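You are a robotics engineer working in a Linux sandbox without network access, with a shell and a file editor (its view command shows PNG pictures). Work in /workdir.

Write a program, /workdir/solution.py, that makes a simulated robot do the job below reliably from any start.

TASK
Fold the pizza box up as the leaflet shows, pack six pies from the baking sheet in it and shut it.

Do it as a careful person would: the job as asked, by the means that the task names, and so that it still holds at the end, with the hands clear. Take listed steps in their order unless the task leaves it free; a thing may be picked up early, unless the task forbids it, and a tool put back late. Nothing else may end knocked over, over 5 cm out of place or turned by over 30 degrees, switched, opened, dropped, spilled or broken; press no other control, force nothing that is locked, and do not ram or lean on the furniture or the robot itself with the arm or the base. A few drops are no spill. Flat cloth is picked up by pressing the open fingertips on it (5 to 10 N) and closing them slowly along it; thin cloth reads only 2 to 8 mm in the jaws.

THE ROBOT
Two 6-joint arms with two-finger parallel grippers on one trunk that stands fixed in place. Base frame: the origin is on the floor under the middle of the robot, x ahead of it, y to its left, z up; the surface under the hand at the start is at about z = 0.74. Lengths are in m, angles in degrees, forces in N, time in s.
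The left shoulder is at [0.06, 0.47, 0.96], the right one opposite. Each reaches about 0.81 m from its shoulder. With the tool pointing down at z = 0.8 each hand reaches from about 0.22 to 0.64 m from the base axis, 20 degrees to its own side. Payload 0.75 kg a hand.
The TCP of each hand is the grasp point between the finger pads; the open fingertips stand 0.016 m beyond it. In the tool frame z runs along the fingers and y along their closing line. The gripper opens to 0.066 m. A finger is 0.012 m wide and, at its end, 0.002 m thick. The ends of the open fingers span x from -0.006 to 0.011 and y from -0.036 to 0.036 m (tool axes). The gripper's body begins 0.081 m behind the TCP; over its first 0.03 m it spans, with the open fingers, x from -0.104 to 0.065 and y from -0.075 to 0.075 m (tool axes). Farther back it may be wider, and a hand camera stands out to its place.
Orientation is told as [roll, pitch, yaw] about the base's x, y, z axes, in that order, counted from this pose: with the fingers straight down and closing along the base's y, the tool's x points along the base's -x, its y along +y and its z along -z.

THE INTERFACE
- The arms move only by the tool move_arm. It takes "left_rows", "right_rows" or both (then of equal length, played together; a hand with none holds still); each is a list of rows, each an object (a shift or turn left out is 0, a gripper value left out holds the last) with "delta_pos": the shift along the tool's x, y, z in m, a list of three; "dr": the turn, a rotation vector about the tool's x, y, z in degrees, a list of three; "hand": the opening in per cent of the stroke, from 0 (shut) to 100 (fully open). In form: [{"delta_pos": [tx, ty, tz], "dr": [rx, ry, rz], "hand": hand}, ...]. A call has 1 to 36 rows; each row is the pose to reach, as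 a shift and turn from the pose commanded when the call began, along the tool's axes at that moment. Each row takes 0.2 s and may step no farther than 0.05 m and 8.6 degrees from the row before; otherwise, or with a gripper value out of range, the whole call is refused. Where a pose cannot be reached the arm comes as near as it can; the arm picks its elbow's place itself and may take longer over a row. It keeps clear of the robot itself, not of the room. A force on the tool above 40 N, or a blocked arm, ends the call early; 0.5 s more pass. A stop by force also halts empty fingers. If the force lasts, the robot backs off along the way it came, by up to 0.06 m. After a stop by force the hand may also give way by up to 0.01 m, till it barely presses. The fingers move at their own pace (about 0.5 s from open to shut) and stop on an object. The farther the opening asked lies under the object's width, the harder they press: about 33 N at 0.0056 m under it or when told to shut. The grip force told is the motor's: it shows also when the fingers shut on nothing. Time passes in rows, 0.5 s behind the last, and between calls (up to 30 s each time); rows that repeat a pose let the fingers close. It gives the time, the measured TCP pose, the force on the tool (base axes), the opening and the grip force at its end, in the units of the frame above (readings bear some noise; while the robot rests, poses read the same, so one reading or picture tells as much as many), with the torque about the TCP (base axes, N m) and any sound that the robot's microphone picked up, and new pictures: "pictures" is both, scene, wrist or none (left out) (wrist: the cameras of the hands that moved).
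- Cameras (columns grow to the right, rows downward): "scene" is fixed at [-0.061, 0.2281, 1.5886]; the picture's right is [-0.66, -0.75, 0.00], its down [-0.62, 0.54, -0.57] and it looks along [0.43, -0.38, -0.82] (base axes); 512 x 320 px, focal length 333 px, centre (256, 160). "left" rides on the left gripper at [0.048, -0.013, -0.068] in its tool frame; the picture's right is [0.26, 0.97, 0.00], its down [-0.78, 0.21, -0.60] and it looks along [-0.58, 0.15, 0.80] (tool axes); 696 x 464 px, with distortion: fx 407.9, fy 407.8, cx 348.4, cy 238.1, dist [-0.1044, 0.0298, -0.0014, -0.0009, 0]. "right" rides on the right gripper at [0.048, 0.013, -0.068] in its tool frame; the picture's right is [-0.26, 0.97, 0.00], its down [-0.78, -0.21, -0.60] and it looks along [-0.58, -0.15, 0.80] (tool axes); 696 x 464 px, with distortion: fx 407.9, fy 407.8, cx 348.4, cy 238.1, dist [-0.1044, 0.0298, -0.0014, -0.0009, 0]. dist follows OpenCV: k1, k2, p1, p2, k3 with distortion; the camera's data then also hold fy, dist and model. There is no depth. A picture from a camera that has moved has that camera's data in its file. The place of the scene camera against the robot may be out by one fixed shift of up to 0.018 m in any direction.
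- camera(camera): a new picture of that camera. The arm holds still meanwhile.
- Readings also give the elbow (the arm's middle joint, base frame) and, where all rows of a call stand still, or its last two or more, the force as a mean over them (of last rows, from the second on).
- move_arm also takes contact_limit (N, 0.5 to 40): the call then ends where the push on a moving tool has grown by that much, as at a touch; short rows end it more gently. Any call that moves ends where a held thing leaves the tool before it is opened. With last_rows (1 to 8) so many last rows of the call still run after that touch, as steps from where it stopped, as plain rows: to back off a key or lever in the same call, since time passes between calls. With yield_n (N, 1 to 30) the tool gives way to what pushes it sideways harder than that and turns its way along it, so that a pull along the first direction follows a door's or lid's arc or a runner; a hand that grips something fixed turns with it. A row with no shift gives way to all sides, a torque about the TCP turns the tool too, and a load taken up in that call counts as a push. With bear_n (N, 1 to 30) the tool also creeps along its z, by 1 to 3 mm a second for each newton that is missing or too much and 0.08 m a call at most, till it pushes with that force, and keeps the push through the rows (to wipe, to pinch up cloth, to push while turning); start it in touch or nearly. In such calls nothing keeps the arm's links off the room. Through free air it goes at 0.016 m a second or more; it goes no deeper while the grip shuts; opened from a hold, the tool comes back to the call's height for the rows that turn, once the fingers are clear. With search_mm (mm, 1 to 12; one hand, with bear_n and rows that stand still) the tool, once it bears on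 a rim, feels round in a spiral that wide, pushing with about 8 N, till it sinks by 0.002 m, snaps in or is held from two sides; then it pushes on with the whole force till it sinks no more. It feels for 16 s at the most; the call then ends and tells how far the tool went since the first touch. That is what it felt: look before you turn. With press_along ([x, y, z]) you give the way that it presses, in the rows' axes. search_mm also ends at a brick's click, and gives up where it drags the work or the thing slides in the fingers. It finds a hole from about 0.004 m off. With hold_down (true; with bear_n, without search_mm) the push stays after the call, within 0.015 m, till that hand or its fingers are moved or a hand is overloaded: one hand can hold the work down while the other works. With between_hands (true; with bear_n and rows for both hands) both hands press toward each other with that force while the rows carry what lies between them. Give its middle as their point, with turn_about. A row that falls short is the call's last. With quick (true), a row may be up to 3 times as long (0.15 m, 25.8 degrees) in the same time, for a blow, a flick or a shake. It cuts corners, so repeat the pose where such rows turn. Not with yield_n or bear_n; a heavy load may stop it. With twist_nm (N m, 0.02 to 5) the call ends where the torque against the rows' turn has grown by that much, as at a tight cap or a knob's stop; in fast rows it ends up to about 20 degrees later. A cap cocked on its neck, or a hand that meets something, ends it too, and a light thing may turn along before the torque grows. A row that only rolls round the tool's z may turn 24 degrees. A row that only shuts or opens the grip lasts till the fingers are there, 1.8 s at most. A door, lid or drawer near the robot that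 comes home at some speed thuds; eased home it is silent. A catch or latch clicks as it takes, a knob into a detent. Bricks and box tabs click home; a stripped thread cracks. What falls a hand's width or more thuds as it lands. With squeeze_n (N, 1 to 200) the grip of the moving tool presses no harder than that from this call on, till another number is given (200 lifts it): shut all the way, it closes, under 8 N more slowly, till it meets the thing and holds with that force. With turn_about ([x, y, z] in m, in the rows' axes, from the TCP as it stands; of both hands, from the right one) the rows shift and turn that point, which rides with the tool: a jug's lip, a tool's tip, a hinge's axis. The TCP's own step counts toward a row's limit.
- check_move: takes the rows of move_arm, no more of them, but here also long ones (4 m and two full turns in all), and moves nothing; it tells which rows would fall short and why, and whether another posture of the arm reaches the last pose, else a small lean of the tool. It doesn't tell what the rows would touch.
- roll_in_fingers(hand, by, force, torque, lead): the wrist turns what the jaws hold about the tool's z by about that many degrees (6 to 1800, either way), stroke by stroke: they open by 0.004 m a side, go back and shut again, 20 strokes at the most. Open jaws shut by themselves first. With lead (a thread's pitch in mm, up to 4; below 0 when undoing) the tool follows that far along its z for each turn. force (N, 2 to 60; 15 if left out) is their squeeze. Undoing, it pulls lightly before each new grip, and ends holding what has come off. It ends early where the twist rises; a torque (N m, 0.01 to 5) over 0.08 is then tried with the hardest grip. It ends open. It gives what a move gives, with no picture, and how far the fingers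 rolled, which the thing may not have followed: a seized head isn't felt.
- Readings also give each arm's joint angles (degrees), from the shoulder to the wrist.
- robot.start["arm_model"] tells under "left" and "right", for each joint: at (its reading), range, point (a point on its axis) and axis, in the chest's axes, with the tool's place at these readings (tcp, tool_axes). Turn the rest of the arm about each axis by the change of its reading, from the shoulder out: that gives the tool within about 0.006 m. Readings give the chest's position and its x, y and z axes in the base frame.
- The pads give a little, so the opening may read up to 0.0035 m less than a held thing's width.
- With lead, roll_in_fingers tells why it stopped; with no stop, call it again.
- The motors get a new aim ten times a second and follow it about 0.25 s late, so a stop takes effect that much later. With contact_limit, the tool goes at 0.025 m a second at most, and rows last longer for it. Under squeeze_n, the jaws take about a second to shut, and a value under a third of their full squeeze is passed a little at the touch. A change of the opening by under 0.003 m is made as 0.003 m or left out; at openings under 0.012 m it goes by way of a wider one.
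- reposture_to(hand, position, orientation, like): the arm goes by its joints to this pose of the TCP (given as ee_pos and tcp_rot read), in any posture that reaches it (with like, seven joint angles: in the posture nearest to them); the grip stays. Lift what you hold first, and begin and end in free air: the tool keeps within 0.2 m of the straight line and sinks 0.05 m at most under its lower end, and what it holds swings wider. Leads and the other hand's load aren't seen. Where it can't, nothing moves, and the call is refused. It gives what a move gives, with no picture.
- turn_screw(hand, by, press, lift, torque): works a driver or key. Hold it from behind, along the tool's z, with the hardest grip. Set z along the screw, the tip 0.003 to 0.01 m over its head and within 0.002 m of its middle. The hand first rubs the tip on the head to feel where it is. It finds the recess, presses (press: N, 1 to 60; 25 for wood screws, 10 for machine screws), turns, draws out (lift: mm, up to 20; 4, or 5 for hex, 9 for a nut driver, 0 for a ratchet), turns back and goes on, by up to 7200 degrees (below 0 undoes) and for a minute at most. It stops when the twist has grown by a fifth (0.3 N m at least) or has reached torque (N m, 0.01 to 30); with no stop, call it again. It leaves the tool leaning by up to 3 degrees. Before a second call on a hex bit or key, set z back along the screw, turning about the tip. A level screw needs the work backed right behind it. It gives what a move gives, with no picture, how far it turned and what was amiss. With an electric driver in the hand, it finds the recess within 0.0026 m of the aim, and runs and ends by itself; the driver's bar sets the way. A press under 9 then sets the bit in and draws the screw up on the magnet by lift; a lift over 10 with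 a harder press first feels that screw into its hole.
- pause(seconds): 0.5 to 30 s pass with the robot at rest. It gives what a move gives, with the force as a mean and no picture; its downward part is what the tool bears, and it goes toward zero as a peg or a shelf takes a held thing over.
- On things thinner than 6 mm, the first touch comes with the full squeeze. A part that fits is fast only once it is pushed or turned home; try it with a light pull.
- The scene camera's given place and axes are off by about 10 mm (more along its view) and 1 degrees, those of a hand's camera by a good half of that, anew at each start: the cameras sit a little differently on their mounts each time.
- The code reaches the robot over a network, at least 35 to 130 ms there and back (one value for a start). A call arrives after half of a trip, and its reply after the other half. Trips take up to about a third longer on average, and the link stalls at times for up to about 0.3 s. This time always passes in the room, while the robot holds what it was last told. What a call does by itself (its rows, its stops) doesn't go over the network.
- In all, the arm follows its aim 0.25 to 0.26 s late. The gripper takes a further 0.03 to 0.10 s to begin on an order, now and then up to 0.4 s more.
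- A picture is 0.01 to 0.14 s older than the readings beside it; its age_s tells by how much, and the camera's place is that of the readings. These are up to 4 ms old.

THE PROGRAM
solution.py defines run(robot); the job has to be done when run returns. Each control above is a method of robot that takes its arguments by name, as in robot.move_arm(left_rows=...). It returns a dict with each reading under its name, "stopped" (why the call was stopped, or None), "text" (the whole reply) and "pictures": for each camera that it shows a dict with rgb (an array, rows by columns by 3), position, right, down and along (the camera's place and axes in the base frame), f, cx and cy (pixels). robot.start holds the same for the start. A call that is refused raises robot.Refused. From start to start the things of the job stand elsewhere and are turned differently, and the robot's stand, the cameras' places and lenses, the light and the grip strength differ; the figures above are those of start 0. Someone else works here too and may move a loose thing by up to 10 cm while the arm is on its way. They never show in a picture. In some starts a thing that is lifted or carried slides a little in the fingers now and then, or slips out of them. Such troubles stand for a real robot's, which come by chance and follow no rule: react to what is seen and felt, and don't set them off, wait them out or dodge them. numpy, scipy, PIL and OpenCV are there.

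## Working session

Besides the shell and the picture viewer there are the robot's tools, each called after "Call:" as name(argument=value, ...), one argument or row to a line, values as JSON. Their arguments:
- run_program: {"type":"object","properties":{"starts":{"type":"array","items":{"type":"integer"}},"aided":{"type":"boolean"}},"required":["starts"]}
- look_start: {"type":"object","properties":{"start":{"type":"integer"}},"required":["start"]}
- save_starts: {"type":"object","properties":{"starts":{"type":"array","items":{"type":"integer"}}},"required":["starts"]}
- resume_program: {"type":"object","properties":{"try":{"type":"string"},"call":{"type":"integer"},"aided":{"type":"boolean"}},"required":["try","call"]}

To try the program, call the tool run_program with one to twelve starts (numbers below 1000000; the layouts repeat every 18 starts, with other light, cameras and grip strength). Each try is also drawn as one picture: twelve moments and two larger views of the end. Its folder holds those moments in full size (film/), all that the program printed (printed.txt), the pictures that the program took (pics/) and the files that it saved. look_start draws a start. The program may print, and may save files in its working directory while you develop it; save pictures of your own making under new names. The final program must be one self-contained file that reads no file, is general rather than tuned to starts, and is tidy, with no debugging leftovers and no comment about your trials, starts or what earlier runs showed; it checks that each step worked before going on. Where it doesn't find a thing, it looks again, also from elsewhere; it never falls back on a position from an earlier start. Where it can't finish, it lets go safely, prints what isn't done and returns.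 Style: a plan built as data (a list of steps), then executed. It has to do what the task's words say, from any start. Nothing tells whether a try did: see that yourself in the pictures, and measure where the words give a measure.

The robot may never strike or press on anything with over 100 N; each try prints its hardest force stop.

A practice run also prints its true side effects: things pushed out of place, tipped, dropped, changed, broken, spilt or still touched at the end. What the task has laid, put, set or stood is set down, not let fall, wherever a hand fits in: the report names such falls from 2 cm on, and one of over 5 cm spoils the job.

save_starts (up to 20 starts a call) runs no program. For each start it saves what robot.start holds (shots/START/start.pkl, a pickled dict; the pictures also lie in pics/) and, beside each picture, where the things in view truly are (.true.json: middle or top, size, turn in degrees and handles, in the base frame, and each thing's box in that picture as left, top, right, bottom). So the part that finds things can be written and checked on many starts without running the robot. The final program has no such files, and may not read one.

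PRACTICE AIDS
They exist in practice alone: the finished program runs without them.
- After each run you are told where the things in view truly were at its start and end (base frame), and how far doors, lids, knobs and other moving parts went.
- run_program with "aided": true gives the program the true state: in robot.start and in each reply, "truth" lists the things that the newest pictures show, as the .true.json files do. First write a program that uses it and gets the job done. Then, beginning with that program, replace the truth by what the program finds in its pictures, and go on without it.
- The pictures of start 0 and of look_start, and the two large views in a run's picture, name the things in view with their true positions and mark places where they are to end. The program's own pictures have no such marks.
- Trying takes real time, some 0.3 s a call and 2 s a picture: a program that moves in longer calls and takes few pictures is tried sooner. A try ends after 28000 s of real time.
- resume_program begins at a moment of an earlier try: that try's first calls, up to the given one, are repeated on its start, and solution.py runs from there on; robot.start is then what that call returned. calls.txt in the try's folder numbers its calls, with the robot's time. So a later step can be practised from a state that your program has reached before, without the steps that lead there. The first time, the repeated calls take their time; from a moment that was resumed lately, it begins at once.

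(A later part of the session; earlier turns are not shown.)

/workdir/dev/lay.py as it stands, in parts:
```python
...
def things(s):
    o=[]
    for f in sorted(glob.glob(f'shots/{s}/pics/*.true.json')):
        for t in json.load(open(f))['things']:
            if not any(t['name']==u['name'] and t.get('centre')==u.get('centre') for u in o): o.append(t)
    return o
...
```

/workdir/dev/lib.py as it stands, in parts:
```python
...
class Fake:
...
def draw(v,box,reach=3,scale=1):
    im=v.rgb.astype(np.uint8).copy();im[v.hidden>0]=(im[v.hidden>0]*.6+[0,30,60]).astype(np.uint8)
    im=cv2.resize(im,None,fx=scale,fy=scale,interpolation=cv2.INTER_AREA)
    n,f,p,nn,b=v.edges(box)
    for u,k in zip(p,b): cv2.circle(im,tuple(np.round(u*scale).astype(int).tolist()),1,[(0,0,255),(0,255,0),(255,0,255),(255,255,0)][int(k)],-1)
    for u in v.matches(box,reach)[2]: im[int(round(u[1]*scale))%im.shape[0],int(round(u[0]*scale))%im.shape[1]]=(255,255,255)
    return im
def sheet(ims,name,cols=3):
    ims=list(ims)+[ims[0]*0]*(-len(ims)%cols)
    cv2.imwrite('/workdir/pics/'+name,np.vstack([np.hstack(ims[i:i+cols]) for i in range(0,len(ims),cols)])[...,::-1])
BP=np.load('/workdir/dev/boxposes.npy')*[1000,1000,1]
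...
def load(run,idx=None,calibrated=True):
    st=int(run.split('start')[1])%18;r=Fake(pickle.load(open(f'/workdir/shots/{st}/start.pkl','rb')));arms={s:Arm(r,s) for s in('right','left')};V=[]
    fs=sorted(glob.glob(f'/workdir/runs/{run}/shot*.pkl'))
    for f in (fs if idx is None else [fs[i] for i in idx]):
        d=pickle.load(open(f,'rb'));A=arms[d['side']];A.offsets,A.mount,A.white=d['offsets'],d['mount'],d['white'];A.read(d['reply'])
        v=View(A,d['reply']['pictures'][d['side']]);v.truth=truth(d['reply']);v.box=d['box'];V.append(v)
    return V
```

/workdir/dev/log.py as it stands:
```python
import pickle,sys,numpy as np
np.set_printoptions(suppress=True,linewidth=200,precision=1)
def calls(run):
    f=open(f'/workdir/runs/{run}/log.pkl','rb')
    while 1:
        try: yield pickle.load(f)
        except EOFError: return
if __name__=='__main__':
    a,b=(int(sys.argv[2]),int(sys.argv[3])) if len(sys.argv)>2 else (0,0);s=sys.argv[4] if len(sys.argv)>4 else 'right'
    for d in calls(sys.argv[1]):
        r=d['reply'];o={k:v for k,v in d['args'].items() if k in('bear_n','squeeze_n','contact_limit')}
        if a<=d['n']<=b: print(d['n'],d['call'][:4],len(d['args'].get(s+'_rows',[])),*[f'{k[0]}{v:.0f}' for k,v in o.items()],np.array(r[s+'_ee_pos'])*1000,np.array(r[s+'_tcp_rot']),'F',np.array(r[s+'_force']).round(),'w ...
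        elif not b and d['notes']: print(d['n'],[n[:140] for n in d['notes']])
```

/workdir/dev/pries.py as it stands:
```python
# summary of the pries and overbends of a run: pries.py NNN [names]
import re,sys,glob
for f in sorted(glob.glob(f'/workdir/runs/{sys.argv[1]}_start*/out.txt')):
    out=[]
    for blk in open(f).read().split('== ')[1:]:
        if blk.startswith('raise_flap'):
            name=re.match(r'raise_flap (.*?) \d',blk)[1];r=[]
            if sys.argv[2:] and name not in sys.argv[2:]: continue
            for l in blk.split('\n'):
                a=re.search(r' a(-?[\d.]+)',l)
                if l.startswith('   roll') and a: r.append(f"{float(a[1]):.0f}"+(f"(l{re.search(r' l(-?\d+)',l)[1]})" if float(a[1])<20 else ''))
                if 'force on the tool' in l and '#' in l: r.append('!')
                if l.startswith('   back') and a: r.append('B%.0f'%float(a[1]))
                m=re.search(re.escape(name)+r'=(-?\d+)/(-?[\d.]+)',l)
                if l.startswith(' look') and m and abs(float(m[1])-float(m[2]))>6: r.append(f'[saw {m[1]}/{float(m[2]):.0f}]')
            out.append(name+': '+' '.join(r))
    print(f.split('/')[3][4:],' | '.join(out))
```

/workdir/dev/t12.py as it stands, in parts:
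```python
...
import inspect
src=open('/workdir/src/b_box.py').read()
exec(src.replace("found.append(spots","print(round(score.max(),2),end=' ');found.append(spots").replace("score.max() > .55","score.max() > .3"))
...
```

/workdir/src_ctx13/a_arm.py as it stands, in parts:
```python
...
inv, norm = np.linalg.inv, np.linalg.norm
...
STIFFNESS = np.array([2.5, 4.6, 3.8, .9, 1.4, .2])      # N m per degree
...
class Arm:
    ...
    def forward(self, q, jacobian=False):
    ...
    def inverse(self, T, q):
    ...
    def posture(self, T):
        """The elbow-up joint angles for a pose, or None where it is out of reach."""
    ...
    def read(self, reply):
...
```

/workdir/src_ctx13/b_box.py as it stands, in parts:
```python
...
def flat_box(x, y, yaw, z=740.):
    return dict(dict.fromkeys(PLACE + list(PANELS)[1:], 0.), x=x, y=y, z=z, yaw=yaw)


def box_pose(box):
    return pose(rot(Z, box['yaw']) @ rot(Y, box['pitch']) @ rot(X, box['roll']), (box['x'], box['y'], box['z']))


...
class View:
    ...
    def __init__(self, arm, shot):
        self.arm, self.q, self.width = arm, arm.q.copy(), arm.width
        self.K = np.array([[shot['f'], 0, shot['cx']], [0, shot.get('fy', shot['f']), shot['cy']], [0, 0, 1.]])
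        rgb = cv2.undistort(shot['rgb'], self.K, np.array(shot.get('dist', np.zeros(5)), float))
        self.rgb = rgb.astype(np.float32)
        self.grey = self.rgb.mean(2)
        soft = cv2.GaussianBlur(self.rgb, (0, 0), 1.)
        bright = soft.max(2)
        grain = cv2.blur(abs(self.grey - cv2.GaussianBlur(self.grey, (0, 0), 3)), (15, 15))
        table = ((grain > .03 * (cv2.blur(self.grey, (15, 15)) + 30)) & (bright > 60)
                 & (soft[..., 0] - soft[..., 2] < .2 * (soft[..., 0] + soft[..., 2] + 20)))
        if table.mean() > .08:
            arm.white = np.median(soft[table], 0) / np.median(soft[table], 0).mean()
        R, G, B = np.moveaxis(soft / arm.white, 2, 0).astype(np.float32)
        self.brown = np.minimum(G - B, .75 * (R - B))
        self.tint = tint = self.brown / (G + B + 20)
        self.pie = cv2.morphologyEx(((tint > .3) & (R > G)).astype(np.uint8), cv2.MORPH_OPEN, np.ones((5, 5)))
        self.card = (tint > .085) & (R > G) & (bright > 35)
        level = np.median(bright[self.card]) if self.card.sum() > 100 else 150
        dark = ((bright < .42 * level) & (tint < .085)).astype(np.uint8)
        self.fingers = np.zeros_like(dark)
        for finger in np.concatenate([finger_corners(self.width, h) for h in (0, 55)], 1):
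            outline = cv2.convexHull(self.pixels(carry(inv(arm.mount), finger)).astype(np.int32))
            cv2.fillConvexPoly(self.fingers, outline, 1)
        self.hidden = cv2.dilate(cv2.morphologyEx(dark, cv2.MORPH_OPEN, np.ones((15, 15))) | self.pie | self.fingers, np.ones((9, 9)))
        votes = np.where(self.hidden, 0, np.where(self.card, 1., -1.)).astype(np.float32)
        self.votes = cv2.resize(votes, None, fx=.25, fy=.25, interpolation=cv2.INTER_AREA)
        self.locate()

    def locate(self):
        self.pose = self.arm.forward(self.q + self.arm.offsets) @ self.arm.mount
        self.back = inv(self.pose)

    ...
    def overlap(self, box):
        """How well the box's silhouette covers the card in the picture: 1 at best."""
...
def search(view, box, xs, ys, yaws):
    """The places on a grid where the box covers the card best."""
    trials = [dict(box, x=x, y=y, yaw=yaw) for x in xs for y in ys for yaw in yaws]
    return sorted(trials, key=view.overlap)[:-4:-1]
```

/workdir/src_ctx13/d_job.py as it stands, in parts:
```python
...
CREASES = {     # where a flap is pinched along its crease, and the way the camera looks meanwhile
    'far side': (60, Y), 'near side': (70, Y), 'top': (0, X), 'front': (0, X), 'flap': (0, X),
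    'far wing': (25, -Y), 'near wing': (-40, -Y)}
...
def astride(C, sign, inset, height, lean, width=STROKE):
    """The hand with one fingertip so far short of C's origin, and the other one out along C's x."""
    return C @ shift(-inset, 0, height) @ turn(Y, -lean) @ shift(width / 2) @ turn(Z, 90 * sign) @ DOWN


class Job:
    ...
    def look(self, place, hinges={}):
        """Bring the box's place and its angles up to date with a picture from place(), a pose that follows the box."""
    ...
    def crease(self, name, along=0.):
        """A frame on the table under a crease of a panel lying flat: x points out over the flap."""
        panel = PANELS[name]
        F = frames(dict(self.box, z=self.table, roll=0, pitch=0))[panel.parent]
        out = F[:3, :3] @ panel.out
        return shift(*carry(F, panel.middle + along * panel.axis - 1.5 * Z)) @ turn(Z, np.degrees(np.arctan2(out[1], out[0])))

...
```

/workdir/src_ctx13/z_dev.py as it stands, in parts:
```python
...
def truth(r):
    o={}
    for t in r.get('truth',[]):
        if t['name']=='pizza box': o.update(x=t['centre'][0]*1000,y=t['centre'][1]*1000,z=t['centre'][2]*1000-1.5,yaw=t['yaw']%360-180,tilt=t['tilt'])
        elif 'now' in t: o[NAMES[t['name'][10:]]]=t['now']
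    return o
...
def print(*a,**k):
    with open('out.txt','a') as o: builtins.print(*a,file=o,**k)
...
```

```bash
cd /workdir/dev; cat > t15.py <<'E'
from lib import *
r=Fake(pickle.load(open('/workdir/shots/0/start.pkl','rb')));J=Job(r);J.table=740;A=J.right
def trace(name,along,x,y,yaw):
    J.box=flat_box(x,y,yaw);C=J.crease(name,along);way=CREASES[name][1];sign=np.sign(C[:3,1]@box_pose(J.box)[:3,:3]@way)
    q=A.posture(astride(C,sign,12,3,0,60));out=[]
    if q is None: print(name,along,x,y,yaw,'unreachable');return
    for lean in range(0,53,2):
        q=A.inverse(astride(C,sign,12,3,lean,55),q)
        if lean in(0,16,30,40,52): 
            Jm=A.forward(q,True)[1];k=1/(Jm[2]@(Jm[2]/STIFFNESS)*17.45)
            out.append(f'l{lean}: e{q[2]:.0f} r{q[3]:.0f} p{q[4]:.0f} k{k:.1f}')
    print(name,along,x,y,yaw,' | '.join(out))
for al,x,y,yaw in((60,290,-302,15),(60,380,-320,0),(0,380,-320,0),(-70,380,-320,0),(-70,380,-300,-5),(-70,350,-300,-5),(-70,395,-320,0),(-70,410,-320,0)): trace('far side',al,x,y,yaw)
for al,x,y,yaw in((70,398,-320,1),(70,398,-295,-8),(70,415,-300,0),(85,420,-300,0)): trace('near side',al,x,y,yaw)
for al in(25,60): trace('far wing',al,398,-320,1)
trace('near wing',-40,415,-320,2);trace('front',0,398,-320,1);trace('flap',0,400,-235,0)
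E
python3 t15.py; cd ..; python3 - <<'E'
import sys;sys.path.insert(0,'dev')
from lay import *
for s in range(18):
    T=things(s)
    print(s,BP[s].round(2),[(t['name'],t.get('centre',t.get('top')),t.get('size'),t.get('yaw')) for t in T if not t['name'].startswith('pizza') and t['name'] not in('pie','baking sheet')][:2])
E
```

```text
far side 60 290 -302 15 l0: e112 r-0 p39 k1.4 | l16: e126 r-9 p16 k1.2 | l30: e137 r-145 p9 k1.1 | l40: e144 r-164 p26 k1.0 | l52: e149 r-167 p49 k1.0
far side 60 380 -320 0 l0: e96 r-0 p47 k1.0 | l16: e112 r-10 p24 k0.9 | l30: e123 r-80 p8 k1.0 | l40: e130 r-143 p19 k0.8 | l52: e136 r-155 p39 k0.8
far side 0 380 -320 0 l0: e91 r-0 p49 k1.0 | l16: e107 r-13 p27 k0.9 | l30: e118 r-66 p14 k0.9 | l40: e125 r-119 p20 k0.8 | l52: e131 r-139 p38 k0.7
far side -70 380 -320 0 l0: e83 r-0 p54 k0.9 | l16: e99 r-15 p33 k0.8 | l30: e110 r-54 p20 k0.8 | l40: e116 r-95 p23 k0.8 | l52: e122 r-120 p37 k0.7
far side -70 380 -300 -5 l0: e80 r-0 p55 k0.8 | l16: e95 r-17 p36 k0.8 | l30: e106 r-51 p25 k0.8 | l40: e112 r-84 p27 k0.8 | l52: e117 r-108 p38 k0.7
far side -70 350 -300 -5 l0: e88 r-0 p51 k0.9 | l16: e102 r-19 p33 k0.9 | l30: e112 r-57 p25 k0.9 | l40: e117 r-87 p28 k0.8 | l52: e121 r-108 p41 k0.8
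far side -70 395 -320 0 l0: e79 r-0 p56 k0.8 | l16: e95 r-14 p34 k0.8 | l30: e107 r-50 p21 k0.8 | l40: e113 r-92 p22 k0.7 | l52: e119 r-120 p35 k0.7
far side -70 410 -320 0 l0: e74 r-0 p58 k0.8 | l16: e91 r-13 p36 k0.7 | l30: e103 r-47 p21 k0.7 | l40: e110 r-89 p22 k0.7 | l52: e116 r-119 p34 k0.6
near side 70 398 -320 1 l0: e129 r-0 p30 k2.2 | l16: e119 r13 p49 k2.1 | l30: e109 r17 p65 k1.8 | l40: e101 r20 p77 k1.6 | l52: e91 r22 p90 k1.3
near side 70 398 -295 -8 l0: e120 r-0 p35 k1.7 | l16: e111 r16 p51 k1.7 | l30: e102 r22 p66 k1.5 | l40: e95 r26 p77 k1.3 | l52: e87 r29 p90 k1.2
near side 70 415 -300 0 l0: e123 r-0 p33 k1.8 | l16: e112 r13 p52 k1.8 | l30: e102 r18 p68 k1.6 | l40: e94 r20 p80 k1.4 | l52: e84 r23 p94 k1.2
near side 85 420 -300 0 l0: e120 r-0 p35 k1.7 | l16: e109 r13 p53 k1.6 | l30: e98 r18 p70 k1.5 | l40: e90 r21 p81 k1.3 | l52: e80 r24 p95 k1.1
far wing 25 398 -320 1 l0: e88 r0 p51 k0.9 | l16: e104 r12 p28 k0.8 | l30: e116 r60 p13 k0.8 | l40: e123 r120 p18 k0.8 | l52: e129 r142 p36 k0.7
far wing 60 398 -320 1 l0: e84 r0 p53 k0.9 | l16: e101 r13 p31 k0.8 | l30: e112 r56 p16 k0.8 | l40: e119 r107 p20 k0.8 | l52: e125 r132 p36 k0.7
near wing -40 415 -320 2 l0: e132 r0 p28 k2.4 | l16: e121 r-10 p49 k2.3 | l30: e110 r-13 p66 k2.0 | l40: e102 r-15 p78 k1.7 | l52: e92 r-16 p92 k1.4
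front 0 398 -320 1 l0: e99 r0 p45 k1.1 | l16: e108 r25 p35 k1.1 | l30: e114 r54 p34 k1.0 | l40: e117 r71 p40 k1.0 | l52: e118 r83 p50 k0.9
flap 0 400 -235 0 l0: e116 r-0 p37 k1.5 | l16: e120 r-29 p34 k1.5 | l30: e122 r-50 p40 k1.4 | l40: e122 r-60 p48 k1.3 | l52: e120 r-67 p58 k1.2
0 [ 0.37 -0.28 -1.92] []
1 [  0.4   -0.32 -13.66] []
2 [  0.45  -0.35 -13.11] []
3 [ 0.33 -0.24  8.32] [('box leaflet', [0.63, -0.429, 0.873], [0.42, 0.193, 0.265], -87.0)]
4 [  0.3   -0.27 -19.46] []
5 [ 0.39 -0.11 17.5 ] []
6 [  0.41  -0.31 -22.7 ] []
7 [  0.47  -0.28 -14.14] []
8 [  0.43  -0.29 -14.2 ] []
9 [ 0.3  -0.29 10.76] []
10 [ 0.31 -0.39 -2.79] []
11 [  0.38  -0.36 -26.85] []
12 [  0.4   -0.24 -20.15] []
13 [ 0.35 -0.31  1.85] []
14 [ 0.3  -0.25 19.35] [('box leaflet', [0.651, -0.27, 0.873], [0.42, 0.193, 0.265], -72.0)]
15 [ 0.39 -0.24 19.59] []
16 [ 0.29 -0.3  14.9 ] []
17 [ 0.43 -0.15 -8.27] []
```

```bash
cd /workdir; python3 - <<'E'
import sys,glob;sys.path.insert(0,'dev')
from log import calls
import numpy as np,re
seen={}
for f in sorted(glob.glob('runs/07[5-7]_start*/log.pkl')):
    run=f.split('/')[1];s=int(run.split('start')[1]);L=[]
    txt=open(f'runs/{run}/out.txt').read();marks=[(int(m[2]),m[1]) for m in re.finditer(r'== (.*) @ (\d+)',txt)]
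    for d in calls(run):
        for t in d['reply'].get('truth',[]):
            if t['name']=='box leaflet': L.append((d['n'],np.array(t['centre'])*1000,t['yaw'],t['size']))
    if not L: print(run,'none');continue
    n,c,yaw,size=L[0];a=np.radians(yaw);u=np.array([np.cos(a),np.sin(a)]);u*=-np.sign(u[1]);v=np.array([-u[1],u[0]]);v*=np.sign(v[0])
    e1,e2=c[:2]-u*210-v*96,c[:2]+u*210-v*96
    mv=[];last=c
    for n,cc,yy,_ in L:
        if np.linalg.norm(cc-last)>3: mv.append(f"{[k for m,k in marks if m<n][-1][:20]}:{np.linalg.norm(cc-c):.0f}");last=cc
    print(run,s%18,'foot',e1.round(),e2.round(),*mv)
E
```

```text
075_start1 1 foot [683. -82.] [ 581. -490.]
075_start11 11 foot [ 626. -192.] [ 706. -604.]
075_start13 13 foot [ 547. -122.] [ 547. -542.] move_box 410 -270 3:7 raise_flap far wing :12 raise_flap far wing :16 raise_flap far wing :19
075_start14 14 foot [ 495. -100.] [ 625. -499.] move_box 410 -320 3:10
075_start16 16 foot [ 507. -142.] [ 558. -559.] free_near_side:13 move_box 410 -320 3:27 move_box 410 -320 3:32
075_start2 2 foot [ 704. -122.] [ 661. -540.]
075_start5 5 foot [668.  14.] [ 676. -406.]
075_start7 7 foot [ 718. -194.] [ 718. -614.]
076_start1 1 foot [683. -82.] [ 581. -490.]
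076_start11 11 foot [ 626. -192.] [ 706. -604.]
076_start13 13 foot [ 547. -122.] [ 547. -542.] move_box 410 -320 3:4 fold_ear far back ea:8 move_box 410 -320 3:23 move_box 410 -320 3:34
076_start14 14 foot [ 495. -100.] [ 625. -499.] move_box 410 -320 3:9 move_box 410 -320 3:16
076_start17 17 foot [765.  45.] [ 685. -367.]
076_start3 3 foot [ 523. -224.] [ 545. -644.] raise_flap near side:5 move_box 410 -320 3:10 fold_ear far back ea:14 fold_ear far back ea:18 move_box 410 -320 3:32 move_box 410 -320 3:48
076_start4 4 foot [565.   9.] [ 602. -410.]
076_start6 6 foot [ 618. -139.] [ 706. -549.]
076_start9 9 foot [584. -17.] [ 606. -437.]
077_start13 13 foot [ 547. -122.] [ 547. -542.] raise_flap near side:3 fold_ear far back ea:7
077_start17 17 foot [765.  45.] [ 685. -367.]
077_start19 1 foot [683. -82.] [ 581. -490.]
077_start23 5 foot [668.  13.] [ 676. -407.]
077_start25 7 foot [ 718. -194.] [ 718. -614.]
077_start27 9 foot [584. -17.] [ 606. -437.]
077_start28 10 foot [ 675. -180.] [ 580. -589.]
077_start29 11 foot [ 626. -192.] [ 706. -604.]
077_start3 3 foot [ 523. -224.] [ 545. -644.] raise_flap near side:5 raise_flap near side:10 move_box 398 -320 1:16
077_start30 12 foot [666. -64.] [ 593. -477.]
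077_start34 16 foot [ 507. -142.] [ 558. -559.] raise_flap near side:14 raise_flap near side:21
077_start6 6 foot [ 618. -139.] [ 706. -549.]
```

```bash
cd /workdir; cat dev/pr.py; python3 dev/pr.py 077_start30 'near side' 170 260 | cut -c1-110 | head -90
```

```text
# per-call trace of pries: flap angle / hand lean / opening / grip / vertical and inward force
from lib import *
from log import calls
run,name=sys.argv[1:3];a,b=map(int,sys.argv[3:5]);A=Arm(Fake(pickle.load(open(f'/workdir/shots/{int(run.split("start")[1])%18}/start.pkl','rb'))),'right')
A.offsets=pickle.load(open(sorted(glob.glob(f'/workdir/runs/{run}/state*.pkl'))[0],'rb'))['right']['offsets'];on=0
for d in calls(run):
    if not a<=d['n']<=b: continue
    o=d['args'];r=d['reply']
    if o.get('bear_n',0)>20 and o.get('squeeze_n',200)<100:
        A.read(r);t=truth(r);out=rot(Z,t.get('yaw',0))@PANELS[name].out if 'yaw' in t else out;lean=np.degrees(np.arcsin(A.pose[:3,2]@out))
        if not on: print('\n@',d['n'],end=' ')
        print(f"{t.get(name,-99):.0f}/l{lean:.0f}/w{A.width:.1f}/g{A.grip:.0f}/z{A.force[2]:.0f}/i{A.force@out:.0f}",end=' ');on=1
    else: on=0
print()

@ 181 0/l-2/w63.6/g4/z19/i5 0/l-3/w63.4/g4/z33/i9 3/l-0/w63.4/g8/z20/i10 7/l3/w62.9/g15/z26/i11 11/l6/w62.7/g1
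@ 202 0/l-2/w62.7/g6/z21/i6 -0/l-3/w62.7/g5/z33/i7 4/l-0/w62.5/g7/z20/i10 8/l3/w62.3/g15/z28/i12 12/l6/w62.0/g
@ 223 4/l-2/w64.0/g6/z20/i7 3/l-3/w64.0/g5/z30/i9 7/l0/w63.8/g7/z21/i11 11/l3/w63.6/g20/z26/i14 15/l6/w63.4/g1
@ 241 6/l-2/w63.1/g3/z22/i6 5/l-3/w63.1/g3/z26/i9 8/l-0/w62.9/g7/z23/i10 12/l3/w62.7/g20/z27/i12 17/l6/w62.3/g
```

```bash
cd /workdir; python3 dev/pr.py 077_start30 'near side' 170 350 | sed 's/\/w/ /g;s/ \([0-9-]*\/l\)/|\1/g'; python3 dev/pr.py 077_start19 'near side' 130 175| sed 's/\/w/ /g;s/ \([0-9-]*\/l\)/|\1/g'; python3 dev/pr.py 077_start3 'far side' 29 120| sed 's/\/w/ /g;s/ \([0-9-]*\/l\)/|\1/g';python3 dev/pr.py 077_start3 'far wing' 640 690| sed 's/\/w/ /g;s/ \([0-9-]*\/l\)/|\1/g'; python3 dev/pries.py 077 'far wing' 'near wing' flap top front | cut -c1-260
```

```text
@ 181|0/l-2 63.6/g4/z19/i5|0/l-3 63.4/g4/z33/i9|3/l-0 63.4/g8/z20/i10|7/l3 62.9/g15/z26/i11|11/l6 62.7/g14/z27/i13|0/l9 43.8/g0/z13/i5 
@ 202|0/l-2 62.7/g6/z21/i6|-0/l-3 62.7/g5/z33/i7|4/l-0 62.5/g7/z20/i10|8/l3 62.3/g15/z28/i12|12/l6 62.0/g14/z26/i13|15/l9 61.6/g14/z25/i13|19/l12 61.4/g15/z25/i13|4/l16 43.1/g0/z9/i4 
@ 223|4/l-2 64.0/g6/z20/i7|3/l-3 64.0/g5/z30/i9|7/l0 63.8/g7/z21/i11|11/l3 63.6/g20/z26/i14|15/l6 63.4/g19/z24/i13|6/l9 43.1/g0/z12/i6 
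@ 241|6/l-2 63.1/g3/z22/i6|5/l-3 63.1/g3/z26/i9|8/l-0 62.9/g7/z23/i10|12/l3 62.7/g20/z27/i12|17/l6 62.3/g19/z26/i13|20/l9 62.0/g18/z23/i12|25/l13 61.6/g17/z26/i14|6/l14 60.3/g0/z2/i-3 
@ 273|7/l-2 60.3/g4/z18/i5|5/l-3 60.3/g4/z27/i6|9/l-0 60.1/g7/z20/i9|12/l3 59.6/g20/z30/i13|16/l6 59.4/g19/z24/i13|20/l9 59.2/g18/z24/i12|24/l12 59.0/g18/z23/i14|8/l15 43.8/g0/z10/i6 
@ 297|8/l-2 60.7/g3/z18/i3|7/l-3 60.5/g3/z25/i6|10/l-0 60.5/g7/z24/i11|14/l3 60.1/g20/z26/i12|18/l6 59.6/g19/z27/i13|22/l9 59.4/g18/z25/i12|16/l12 49.1/g14/z19/i9|20/l16 48.4/g16/z29/i14|24/l21 48.4/g16/z18/i9|29/l27 47.3/g12/z24/i13|8/l28 42.5/g0/z5/i-3 
@ 320|8/l-2 61.8/g7/z20/i6|7/l-3 61.8/g6/z24/i7|10/l-0 61.6/g7/z25/i11|14/l3 61.2/g20/z26/i12|18/l6 60.9/g19/z24/i13|22/l9 60.5/g18/z25/i14|18/l12 47.7/g10/z16/i9|22/l16 47.5/g11/z27/i12|27/l21 47.5/g10/z23/i11|31/l26 47.3/g10/z20/i10|39/l34 47.3/g9/z22/i10|45/l40 47.3/g9/z23/i11|53/l48 47.3/g10/z21/i12 

@ 141|0/l-2 59.5/g7/z18/i1|-0/l-3 59.8/g4/z31/i5|2/l-1 59.5/g9/z22/i7|6/l3 59.2/g16/z32/i12|10/l5 58.9/g15/z27/i11|13/l8 58.9/g14/z28/i12|16/l11 58.6/g14/z27/i13|21/l15 58.2/g12/z29/i14|27/l20 57.6/g12/z28/i14|34/l26 57.0/g13/z27/i14|42/l33 56.0/g10/z25/i13|50/l40 55.0/g9/z23/i12|59/l48 53.4/g8/z25/i10 
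@ 167|32/l-0 55.0/g6/z20/i6|36/l2 54.4/g9/z30/i10|39/l5 53.8/g14/z26/i9|44/l9 47.4/g14/z28/i11|32/l11 45.1/g3/z4/i1 

@ 41|0/l-2 64.9/g6/z22/i9|-0/l-3 64.7/g6/z19/i8|3/l-0 64.6/g8/z23/i15|7/l3 64.3/g18/z25/i14|11/l6 64.1/g16/z23/i15|15/l9 63.7/g15/z24/i16|0/l10 43.4/g0/z32/i2 
@ 60|-0/l-2 63.8/g6/z21/i11|0/l-3 63.6/g5/z20/i8|2/l-1 63.2/g8/z24/i14|6/l2 63.0/g18/z23/i14|10/l5 62.8/g16/z22/i15|14/l8 62.5/g15/z22/i15|18/l12 62.2/g18/z25/i14|4/l14 42.6/g0/z28/i4 
@ 81|3/l-3 64.8/g6/z22/i10|3/l-3 64.8/g7/z18/i7|6/l-1 64.6/g8/z26/i13|10/l2 64.2/g17/z22/i14|14/l5 64.0/g17/z24/i15|18/l8 63.0/g18/z25/i13|21/l11 62.6/g17/z21/i15|26/l15 62.2/g17/z26/i11|10/l19 43.6/g0/z17/i8 
@ 102|10/l-2 64.3/g7/z20/i9|10/l-3 63.8/g3/z20/i6|12/l-1 63.0/g6/z24/i16|16/l2 62.6/g17/z23/i15|20/l5 62.3/g16/z22/i16|24/l8 61.8/g17/z24/i14|27/l11 60.4/g18/z24/i14|32/l15 59.8/g16/z22/i15|30/l19 47.4/g13/z21/i8|36/l26 47.4/g12/z23/i11|44/l33 47.4/g12/z29/i1|50/l39 47.3/g15/z26/i6|57/l46 46.9/g13/z24/i12 

@ 643|0/l-2 58.6/g6/z20/i14|0/l-3 58.3/g5/z20/i5|3/l-1 57.4/g7/z27/i16|7/l2 57.1/g17/z23/i18|11/l5 56.8/g16/z22/i17|15/l8 56.6/g15/z22/i16|18/l11 56.2/g14/z24/i15|23/l14 55.6/g12/z22/i16|6/l19 36.1/g0/z29/i2 
@ 668|7/l-1 53.0/g5/z20/i1|4/l-3 53.0/g5/z20/i1|7/l-1 52.9/g9/z24/i9|11/l2 52.6/g17/z23/i12|15/l5 52.6/g16/z23/i13|18/l8 52.2/g16/z22/i14|23/l11 51.8/g17/z22/i15|28/l15 51.4/g16/z24/i14|34/l20 50.8/g15/z23/i16|37/l26 44.4/g10/z18/i11|40/l33 40.7/g9/z30/i3|47/l41 40.0/g11/z25/i7|54/l47 40.0/g11/z23/i11 
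start13 top: 43 72 97 B80 | front: 51 94 93 | far wing: 12(l25) 64 ! 103 B98 | near wing: 18(l33) [saw -2/18] 67 107 | flap: 54 107 B97 B103
start17 top: 42 70 99 B82 | front: 50 82 98 | far wing: 27 81 ! B97 | near wing: [saw -6/1] 50 [saw 35/26] 83 108 | flap: 60 107 B103
start19 top: 41 68 96 B84 | front: 52 89
start23 top: 42 71 100 B83 | front: ! 43 69 95 | far wing: 60 ! 96 ! B94 B100 | near wing: 62 ! 60 108 | flap: 58 82 B94 B103
start25 top: 43 70 96 B76 | front: 52 89 | far wing: 15(l35) 72 95 B93 B102 [saw 96/102] | near wing: [saw -7/0] 0(l11) [saw -11/0] 9(l26) [saw -3/9] 59 105 | flap: 53 102 B96 B100
start27 top: 40 80 [saw 52/46] B74 | front: 48 96 98 | far wing: 4(l14) 24 ! 72 ! 110 B101 | near wing: 15(l33) [saw 6/15] 46 75 105 | flap: 62 106 B101
start28 top: 39 ! 77 [saw 52/44] B71 [saw 78/68] | front: 47 96 | far wing: 14(l30) ! 66 ! 108 B102 | near wing: 60 102 | flap: 60 110 B103
start29 top: 48 71 99 B80 | front: 51 92 | far wing: ! 18(l42) 73 ! 110 B99 | near wing: 59 ! 57 107 | flap: 62 [saw 41/34] 106 B100
start3 top: 44 75 100 [saw 49/58] B87 | front: 50 98 | far wing: 6(l19) 54 ! 84 ! [saw 55/46] B94 B100 | near wing: 21 78 106 | flap: 60 [saw 39/32] 106 B100
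start30 top: 11(l42) 52 89 B78 | front: 50 92 | far wing: 14(l44) 69 B87 B100 | near wing: 16(l33) [saw 6/16] 63 84 105 | flap: [saw 15/0] [saw 15/0] [saw 28/0] [saw 11/0] [saw 13/0]
start34 top: 42 72 95 B82 | front: 50 98 | far wing: 20(l39) 72 B89 B100 | near wing: 17(l34) [saw 3/17] 53 77 106 | flap: 62 ! [saw 41/34] B87 B101
start6 top: 46 89 B82 | front: 53 ! 99 89 | far wing: 14(l26) ! 48 85 [saw 48/41] B74 B100 | near wing: 12(l26) [saw 5/12] 40 72 106 | flap: 52 104 B99
```

```bash
cd /workdir; for s in 17 23 3 13 25; do echo $s; grep -A12 '== raise_back' runs/077_start$s/out.txt | tail -n 6 | cut -c1-170; done; python3 - <<'E'
import sys;sys.path.insert(0,'dev')
from lib import *
from log import calls
import re
for s in (17,23,3,13,25,27):
    run=f'077_start{s}';txt=open(f'runs/{run}/out.txt').read()
    a=int(re.search(r'== raise_back @ (\d+)',txt)[1]);b=int(re.search(r'== pack @ (\d+)',txt)[1]) if '== pack' in txt else a+60
    L=[d for d in calls(run) if a<d['n']<=b];k=[i for i,d in enumerate(L) if d['args'].get('right_rows') and abs(d['args']['right_rows'][-1].get('hand',0)-2400/66)<.1][0]
    print(s)
    for d in L[k-2:k+5]:
        t=truth(d['reply']);r=d['reply']
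        print('  ',d['n'],d['call'][:4],{k:round(t[k]) for k in('back','lid','flap') if k in t},np.round(np.array(r.get('right_ee_pos',[0]))*1000),np.round(r.get('right_joint angles',0)),round(r.get('right_gripper_width',0)*1000),[n[:50] for n in d['notes'] if n!='taken'])
E
```

```text
17
   again: the box is not found
 look99 sh0.92 ov0.94 at 398,-227,-0 err[ 3.3  1.  -1.2 -0.3]
 look100 sh0.55 ov0.30 at 399,-202,-0 err[ 3.6 26.  -1.  -0. ] flap=110/103.1
 look102 sh0.92 ov0.95 at 398,-227,-0 err[ 3.5  1.  -1.5 -0.3] flap=103/None
 look103 sh0.52 ov0.31 at 398,-202,0 err[ 3.4 25.7 -1.   0. ] flap=98/103.1
 look105 sh0.91 ov0.95 at 398,-227,-0 err[ 3.4  0.9 -1.3 -0.3] flap=103/None
23
   [30, 68, 58] tip [  49. -116.  240.] F [-2. -3.  3.] w3 x=396 y=-224 yaw=-1 tilt=0 lid=53 flap=68 far wing=100 near wing=64 
   [26, 24, 95] tip [  44. -270.  187.] F [ 7.  4. -3.] w2 x=396 y=-224 yaw=-1 tilt=2 lid=18 flap=96 far wing=100 near wing=64 
   [22, 20, 114] tip [  43. -292.  160.] F [1. 2. 1.] w2 x=395 y=-225 yaw=-2 tilt=2 lid=15 flap=115 far wing=100 
   free tip [  44. -224.  303.] F [ 1.  0. -4.] w24 x=395 y=-225 yaw=-2 tilt=0 back=36 lid=20 flap=83 far wing=100 
 look85 sh0.88 ov0.97 at 399,-220,-1 err[4.4 3.5 2.3 1.2] back=31/34.9 lid=22/19.8
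== pack @ 973 20:25
3
   [30, 68, 58] tip [  48. -115.  241.] F [-2. -3.  5.] w2 x=402 y=-232 yaw=-1 tilt=0 lid=53 flap=66 far wing=100 
   [26, 24, 95] tip [  45. -272.  187.] F [ 8.  3. -2.] w2 x=402 y=-232 yaw=-1 tilt=1 lid=21 flap=96 far wing=100 
   [22, 20, 114] tip [  43. -294.  160.] F [2. 1. 1.] w2 x=401 y=-233 yaw=-1 tilt=1 lid=18 flap=114 far wing=100 
   free tip [  43. -225.  303.] F [ 0.  1. -4.] w24 x=401 y=-233 yaw=-1 tilt=0 flap=100 
 look91 sh0.80 ov0.92 at 402,-234,-1 err[ 0.6 -3.2 -0.5 -0.4] back=22/None lid=28/None
== pack @ 1024 20:27
13
   [30, 68, 58] tip [  48. -115.  238.] F [-3. -4.  4.] w2 x=389 y=-226 yaw=2 tilt=0 lid=58 flap=63 far wing=97 
   [26, 24, 95] tip [  45. -271.  189.] F [ 7.  3. -3.] w2 x=389 y=-226 yaw=2 tilt=1 lid=21 flap=95 far wing=97 
   [22, 20, 114] tip [  45. -294.  160.] F [1. 2. 2.] w2 x=389 y=-226 yaw=2 tilt=0 lid=20 flap=114 far wing=97 
   free tip [  42. -224.  301.] F [ 2.  0. -4.] w24 x=389 y=-226 yaw=2 tilt=0 flap=102 
 look97 sh0.88 ov0.87 at 386,-227,1 err[-1.9 -3.2  1.8 -0.8] back=17/None lid=25/None
== pack @ 1091 20:30
25
   [90, 6, 58] tip [ 47. -78. 261.] F [-2. -4.  0.] w2 x=399 y=-227 yaw=0 tilt=1 lid=9 flap=60 far wing=102 
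   [50, 20, 70] tip [  46. -199.  241.] F [ 8.  4. -1.] w2 x=399 y=-227 yaw=0 tilt=1 lid=4 flap=74 far wing=102 
   [30, 68, 58] tip [  49. -115.  241.] F [ 0. -4.  4.] w2 x=399 y=-227 yaw=-1 tilt=0 lid=53 flap=65 far wing=102 
   [26, 24, 95] tip [  44. -271.  188.] F [ 6.  4. -2.] w2 x=398 y=-227 yaw=-1 tilt=1 lid=20 flap=96 far wing=102 
   [22, 20, 114] tip [  44. -293.  161.] F [0. 2. 1.] w2 x=398 y=-227 yaw=-1 tilt=1 lid=16 flap=114 far wing=102 
   free tip [  43. -222.  302.] F [ 1.  1. -4.] w24 x=398 y=-227 yaw=-1 tilt=0 flap=101 
17
   984 paus {'lid': 16, 'flap': 115} [ 448. -506.  912.] [ 21.  29.   0. 105. -60.  88.  46.] 2 []
   985 came {'lid': 16, 'flap': 115} [0] 0 0 []
   986 move {'lid': 17, 'flap': 104} [ 448. -508.  916.] [ 21.  28.   0. 105. -60.  89.  45.] 24 []
   987 move {'lid': 21, 'flap': 74} [ 446. -436.  994.] [ 30.  24.   0.  94. -56. 103.  36.] 24 []
   988 move {'flap': 83} [ 449. -434. 1054.] [ 30.  20.   0.  87. -58. 108.  28.] 24 []
   989 came {'lid': 20, 'flap': 84} [0] 0 0 []
   990 move {'lid': 20, 'flap': 84} [ 449. -434. 1054.] [ 30.  20.   0.  87. -58. 108.  28.] 24 []
23
   962 paus {'lid': 15, 'flap': 115} [ 428. -517.  907.] [ 19.  28.   0. 105. -55.  90.  49.] 2 []
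   963 came {'lid': 15, 'flap': 115} [0] 0 0 []
   964 move {'lid': 16, 'flap': 104} [ 429. -521.  910.] [ 18.  28.   0. 105. -55.  91.  48.] 24 []
   965 move {'lid': 20, 'flap': 73} [ 432. -449.  987.] [ 27.  24.   0.  94. -51. 105.  39.] 24 []
   966 move {'flap': 83} [ 432. -448. 1047.] [ 27.  20.   0.  88. -53. 111.  31.] 24 []
   967 came {'back': 36, 'lid': 20, 'flap': 83} [0] 0 0 []
   968 move {'back': 35, 'lid': 20, 'flap': 84} [ 432. -448. 1048.] [ 27.  20.   0.  88. -53. 111.  31.] 24 []
3
   1013 paus {'lid': 18, 'flap': 114} [ 440. -518.  907.] [ 19.  28.   0. 105. -58.  88.  48.] 2 []
   1014 came {'lid': 18, 'flap': 114} [0] 0 0 []
   1015 move {'lid': 18, 'flap': 100} [ 440. -518.  909.] [ 19.  28.   0. 105. -58.  88.  48.] 24 []
   1016 move {'flap': 100} [ 443. -449.  990.] [ 27.  24.   0.  93. -54. 103.  38.] 24 []
   1017 move {'flap': 100} [ 441. -449. 1049.] [ 27.  19.   0.  89. -56. 108.  30.] 24 []
   1018 came {'flap': 100} [0] 0 0 []
   1019 move {'flap': 100} [ 441. -449. 1051.] [ 27.  19.   0.  88. -56. 108.  30.] 24 []
13
   1080 paus {'lid': 20, 'flap': 114} [ 454. -502.  908.] [ 22.  28.   0. 107. -62.  85.  49.] 2 []
   1081 came {'lid': 20, 'flap': 114} [0] 0 0 []
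   1082 move {'lid': 20, 'flap': 103} [ 454. -503.  912.] [ 22.  28.   0. 106. -62.  86.  48.] 24 []
   1083 move {'lid': 20, 'flap': 102} [ 450. -434.  992.] [ 30.  23.   0.  96. -58.  99.  39.] 24 []
   1084 move {'flap': 102} [ 447. -433. 1051.] [ 31.  18.   0.  91. -59. 105.  31.] 24 []
   1085 came {'flap': 102} [0] 0 0 []
   1086 move {'flap': 102} [ 447. -433. 1052.] [ 31.  18.   0.  91. -59. 105.  31.] 24 []
25
   1210 paus {'lid': 16, 'flap': 114} [ 454. -505.  908.] [ 21.  28.   0. 106. -61.  85.  46.] 2 []
   1211 came {'lid': 16, 'flap': 114} [0] 0 0 []
   1212 move {'lid': 17, 'flap': 101} [ 454. -509.  910.] [ 20.  28.   0. 106. -61.  86.  45.] 24 []
   1213 move {'lid': 17, 'flap': 101} [ 452. -437.  992.] [ 30.  23.   0.  95. -57. 100.  36.] 24 []
   1214 move {'flap': 101} [ 452. -436. 1052.] [ 30.  19.   0.  90. -59. 105.  28.] 24 []
   1215 came {'flap': 101} [0] 0 0 []
   1216 move {'flap': 101} [ 451. -436. 1053.] [ 30.  19.   0.  90. -59. 105.  27.] 24 []
27
   981 paus {'lid': 18, 'flap': 114} [ 436. -505.  910.] [ 21.  28.   0. 106. -58.  89.  48.] 2 []
   982 came {'lid': 18, 'flap': 114} [0] 0 0 []
   983 move {'lid': 19, 'flap': 101} [ 437. -507.  913.] [ 21.  28.   0. 105. -58.  90.  47.] 24 []
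   984 move {'lid': 19, 'flap': 101} [ 435. -439.  991.] [ 29.  24.   0.  95. -54. 104.  38.] 24 []
   985 move {'flap': 101} [ 436. -437. 1050.] [ 29.  19.   0.  89. -56. 109.  30.] 24 []
   986 came {'flap': 101} [0] 0 0 []
   987 move {'flap': 101} [ 436. -437. 1050.] [ 29.  19.   0.  89. -56. 109.  30.] 24 []
```

```bash
cd /workdir; python3 - <<'E'
import re
def sub(f,a,b,n=1):
    s=open(f).read();assert s.count(a)>=1,(f,a);assert n==0 or s.count(a)==n,(f,a,s.count(a));open(f,'w').write(s.replace(a,b))
sub('src/b_box.py',"self.card = (tint > .085) & (R > G)","self.card = (tint > .062) & (R > G)")
E
grep -A14 '== raise_flap flap' runs/077_start30/out.txt | cut -c1-140; cat > dev/reg.py <<'E'
# re-run locate on logged shots: reg.py RUN hinge idx...
from lib import *
def again(run,idx,hinge):
    for i,v in zip(idx,load(run,idx)):
        J=Job.__new__(Job);J.box=v.box;J.table=pickle.load(open(sorted(glob.glob(f'/workdir/runs/{run}/state*.pkl'))[0],'rb'))['job']['table']
        share,b=J.locate([v],{hinge:4});t=v.truth
        print(run,i,f"sh{share:.2f} ov{v.overlap(b):.2f}",np.array([b[k]-t.get(k,np.nan) for k in('x','y','yaw')]),f"{hinge} {v.box[hinge]:.0f}>{b[hinge]:.0f}/{t.get(hinge)}")
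        yield draw(v,b,scale=.6)
if __name__=='__main__':
    sheet(list(again(sys.argv[1],[int(a) for a in sys.argv[3:]],sys.argv[2])),'reg.png')
E
```

```text
== raise_flap flap 97 173 @ 938 20:21
 look83 sh0.35 ov0.61 at 353,-231,1 err[-45.5   1.4   0.6  -0.6] flap=5/0.1
 look85 sh0.90 ov0.90 at 396,-232,2 err[-3.4  0.1 -1.2 -0.2] flap=0/None
 look86 sh0.36 ov0.61 at 354,-230,1 err[-44.7   1.6   0.6  -0.6] flap=15/0.1
 look88 sh0.85 ov0.91 at 396,-232,2 err[-3.3 -0.2 -1.6 -0.1] flap=1/None
 look89 sh0.36 ov0.60 at 355,-230,1 err[-44.2   1.7   0.5  -0.6] flap=15/0.1
 look91 sh0.85 ov0.91 at 396,-232,2 err[-3.5  0.2 -1.  -0.1] flap=1/None
   again: the box is not found
 look93 sh0.89 ov0.91 at 395,-232,2 err[-3.6 -0.1 -1.5 -0.2]
 look94 sh0.25 ov0.68 at 350,-232,1 err[-49.2  -0.4   0.   -0.9] flap=28/0.1
 look96 sh0.86 ov0.91 at 396,-232,2 err[-3.1 -0.1 -1.4 -0.3] flap=2/None
 look97 sh0.39 ov0.62 at 356,-230,1 err[-43.    1.9   0.5  -0.9] flap=11/0.1
 look99 sh0.87 ov0.91 at 396,-232,2 err[-3.3  0.  -1.5 -0.2] flap=0/None
 look100 sh0.37 ov0.57 at 356,-230,1 err[-42.7   1.7   0.7  -0.6] flap=13/0.1
 look102 sh0.84 ov0.91 at 396,-232,2 err[-3.  -0.  -2.  -0.2] flap=1/None
```

```bash
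cd /workdir/dev; python3 reg.py 077_start30 flap 83 86 94; python3 - <<'E'
from reg import *
import re
ims=[]
for s in (3,6,13,17,19,23,25,27,28,29,30,34):
    for l in open(f'/workdir/runs/077_start{s}/out.txt'):
        m=re.match(r' look(\d+) sh([\d.]+) ov([\d.]+) .*err\[(.*)\] ([a-z ]+)=(-?\d+)/(-?[\d.]+)$',l.strip('\n'))
        if m and (abs(float(m[6])-float(m[7]))>9 or float(m[3])<.6) and len(ims)<30 and not(s==30 and int(m[1])>82):
            print('was',m[2],m[3],m[6],end=' | ');ims+=list(again(f'077_start{s}',[int(m[1])],m[5]))
sheet(ims[:12],'reg2.png',4)
E
```

```text
077_start30 83 sh0.73 ov0.88 [-0.8  2.5 -0.3] flap 0>0/0.1
077_start30 86 sh0.76 ov0.89 [-0.3  2.8 -0.5] flap 0>0/0.1
077_start30 94 sh0.75 ov0.88 [-0.1  2.7 -0.5] flap 1>0/0.1
was 0.67 0.92 68 | 077_start3 43 sh0.65 ov0.90 [0.9 0.5 0.3] near front ear 72>72/78.2
was 0.84 0.54 39 | 077_start3 75 sh0.84 ov0.89 [ 1.2 -4.3  0.2] flap 35>39/32.5
was 0.78 0.37 66 | 077_start3 79 sh0.82 ov0.87 [-1.6 -4.1  0.5] flap 56>66/62.2
was 0.74 0.34 100 | 077_start3 83 sh0.76 ov0.82 [ 1.  -1.1  0.1] flap 98>100/99.6
was 0.73 0.34 100 | 077_start3 90 sh0.74 ov0.82 [ 1.4 -0.7 -0.2] flap 98>100/99.5
was 0.72 0.98 -2 | 077_start13 75 sh0.72 ov0.98 [-4.1 -4.9  0.4] near wing 7>-1/18.0
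was 0.91 0.93 95 | 077_start17 39 sh0.94 ov1.00 [ 2.6  1.  -0. ] near back ear 72>71/67.9
was 0.09 0.79 35 | 077_start17 71 sh0.74 ov0.94 [ 3.  -0.5  0.3] near wing 31>28/25.8
was 0.79 0.57 0 | 077_start17 79 sh0.79 ov0.92 [ 2.1 -0.2 -0.3] flap 0>0/0.6
was 0.73 0.45 32 | 077_start17 80 sh0.78 ov0.90 [ 2.7 -2.3  0.4] flap 35>40/33.1
was 0.71 0.31 60 | 077_start17 81 sh0.75 ov0.86 [4.9 0.  0.1] flap 54>63/62.4
was 0.80 0.20 103 | 077_start17 82 sh0.79 ov0.84 [ 4.8  0.5 -0.1] flap 97>104/103.2
was 0.57 0.40 101 | 077_start17 89 sh0.81 ov0.84 [3.4 0.2 0. ] flap 102>104/103.1
was 0.55 0.35 116 | 077_start17 92 sh0.81 ov0.85 [ 4.6  0.6 -0.2] flap 102>104/103.1
was 0.55 0.28 98 | 077_start17 95 sh0.84 ov0.83 [ 5.   1.1 -0.4] flap 102>103/103.1
was 0.55 0.30 110 | 077_start17 100 sh0.86 ov0.85 [ 4.8  0.7 -0.3] flap 102>104/103.1
was 0.52 0.31 98 | 077_start17 103 sh0.82 ov0.84 [ 5.   0.5 -0.3] flap 103>104/103.1
was 0.83 0.11 104 | 077_start17 106 sh0.83 ov0.85 [ 5.1  1.1 -0.3] flap 103>104/103.1
was 0.12 0.73 36 | 077_start17 130 sh0.40 ov0.77 [ 29.  -11.2 -88.2] far side 88>92/91.4
was 0.16 0.75 35 | 077_start17 134 sh0.40 ov0.80 [ 33.5 -20.9 -90.6] far side 88>99/91.4
was 0.12 0.74 30 | 077_start17 138 sh0.17 ov0.66 [ 43.  -30.3 -68.9] far side 88>91/91.4
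was 0.11 0.75 37 | 077_start17 142 sh0.20 ov0.69 [ 17.4 -23.5 -69.2] far side 88>77/91.4
was 0.54 0.97 101 | 077_start23 31 sh0.54 ov0.97 [5.3 3.8 1.2] near side 92>102/91.3
was 0.32 0.94 120 | 077_start23 104 sh0.31 ov0.96 [ 9.6 -0.8 -1.8] far side 120>120/91.5
was 0.78 0.96 110 | 077_start23 107 sh0.78 ov0.98 [14.7  0.3  1. ] far side 113>103/91.5
was 0.57 0.95 102 | 077_start25 51 sh0.52 ov0.97 [-3.5 -3.6 -0.8] near side 90>88/86.0
was 0.66 0.92 -11 | 077_start25 81 sh0.66 ov0.89 [-9.5 -5.   0.5] near wing -6>-10/0.1
was 0.73 0.91 -3 | 077_start25 82 sh0.73 ov0.88 [-3.5 -7.4 -1.1] near wing -1>-2/8.6
was 0.48 0.96 102 | 077_start27 33 sh0.48 ov0.96 [5.7 1.2 0.3] near side 92>102/90.3
was 0.79 0.92 101 | 077_start27 35 sh0.82 ov0.93 [ 6.4 -0.9  0.5] near side 92>92/90.3
```

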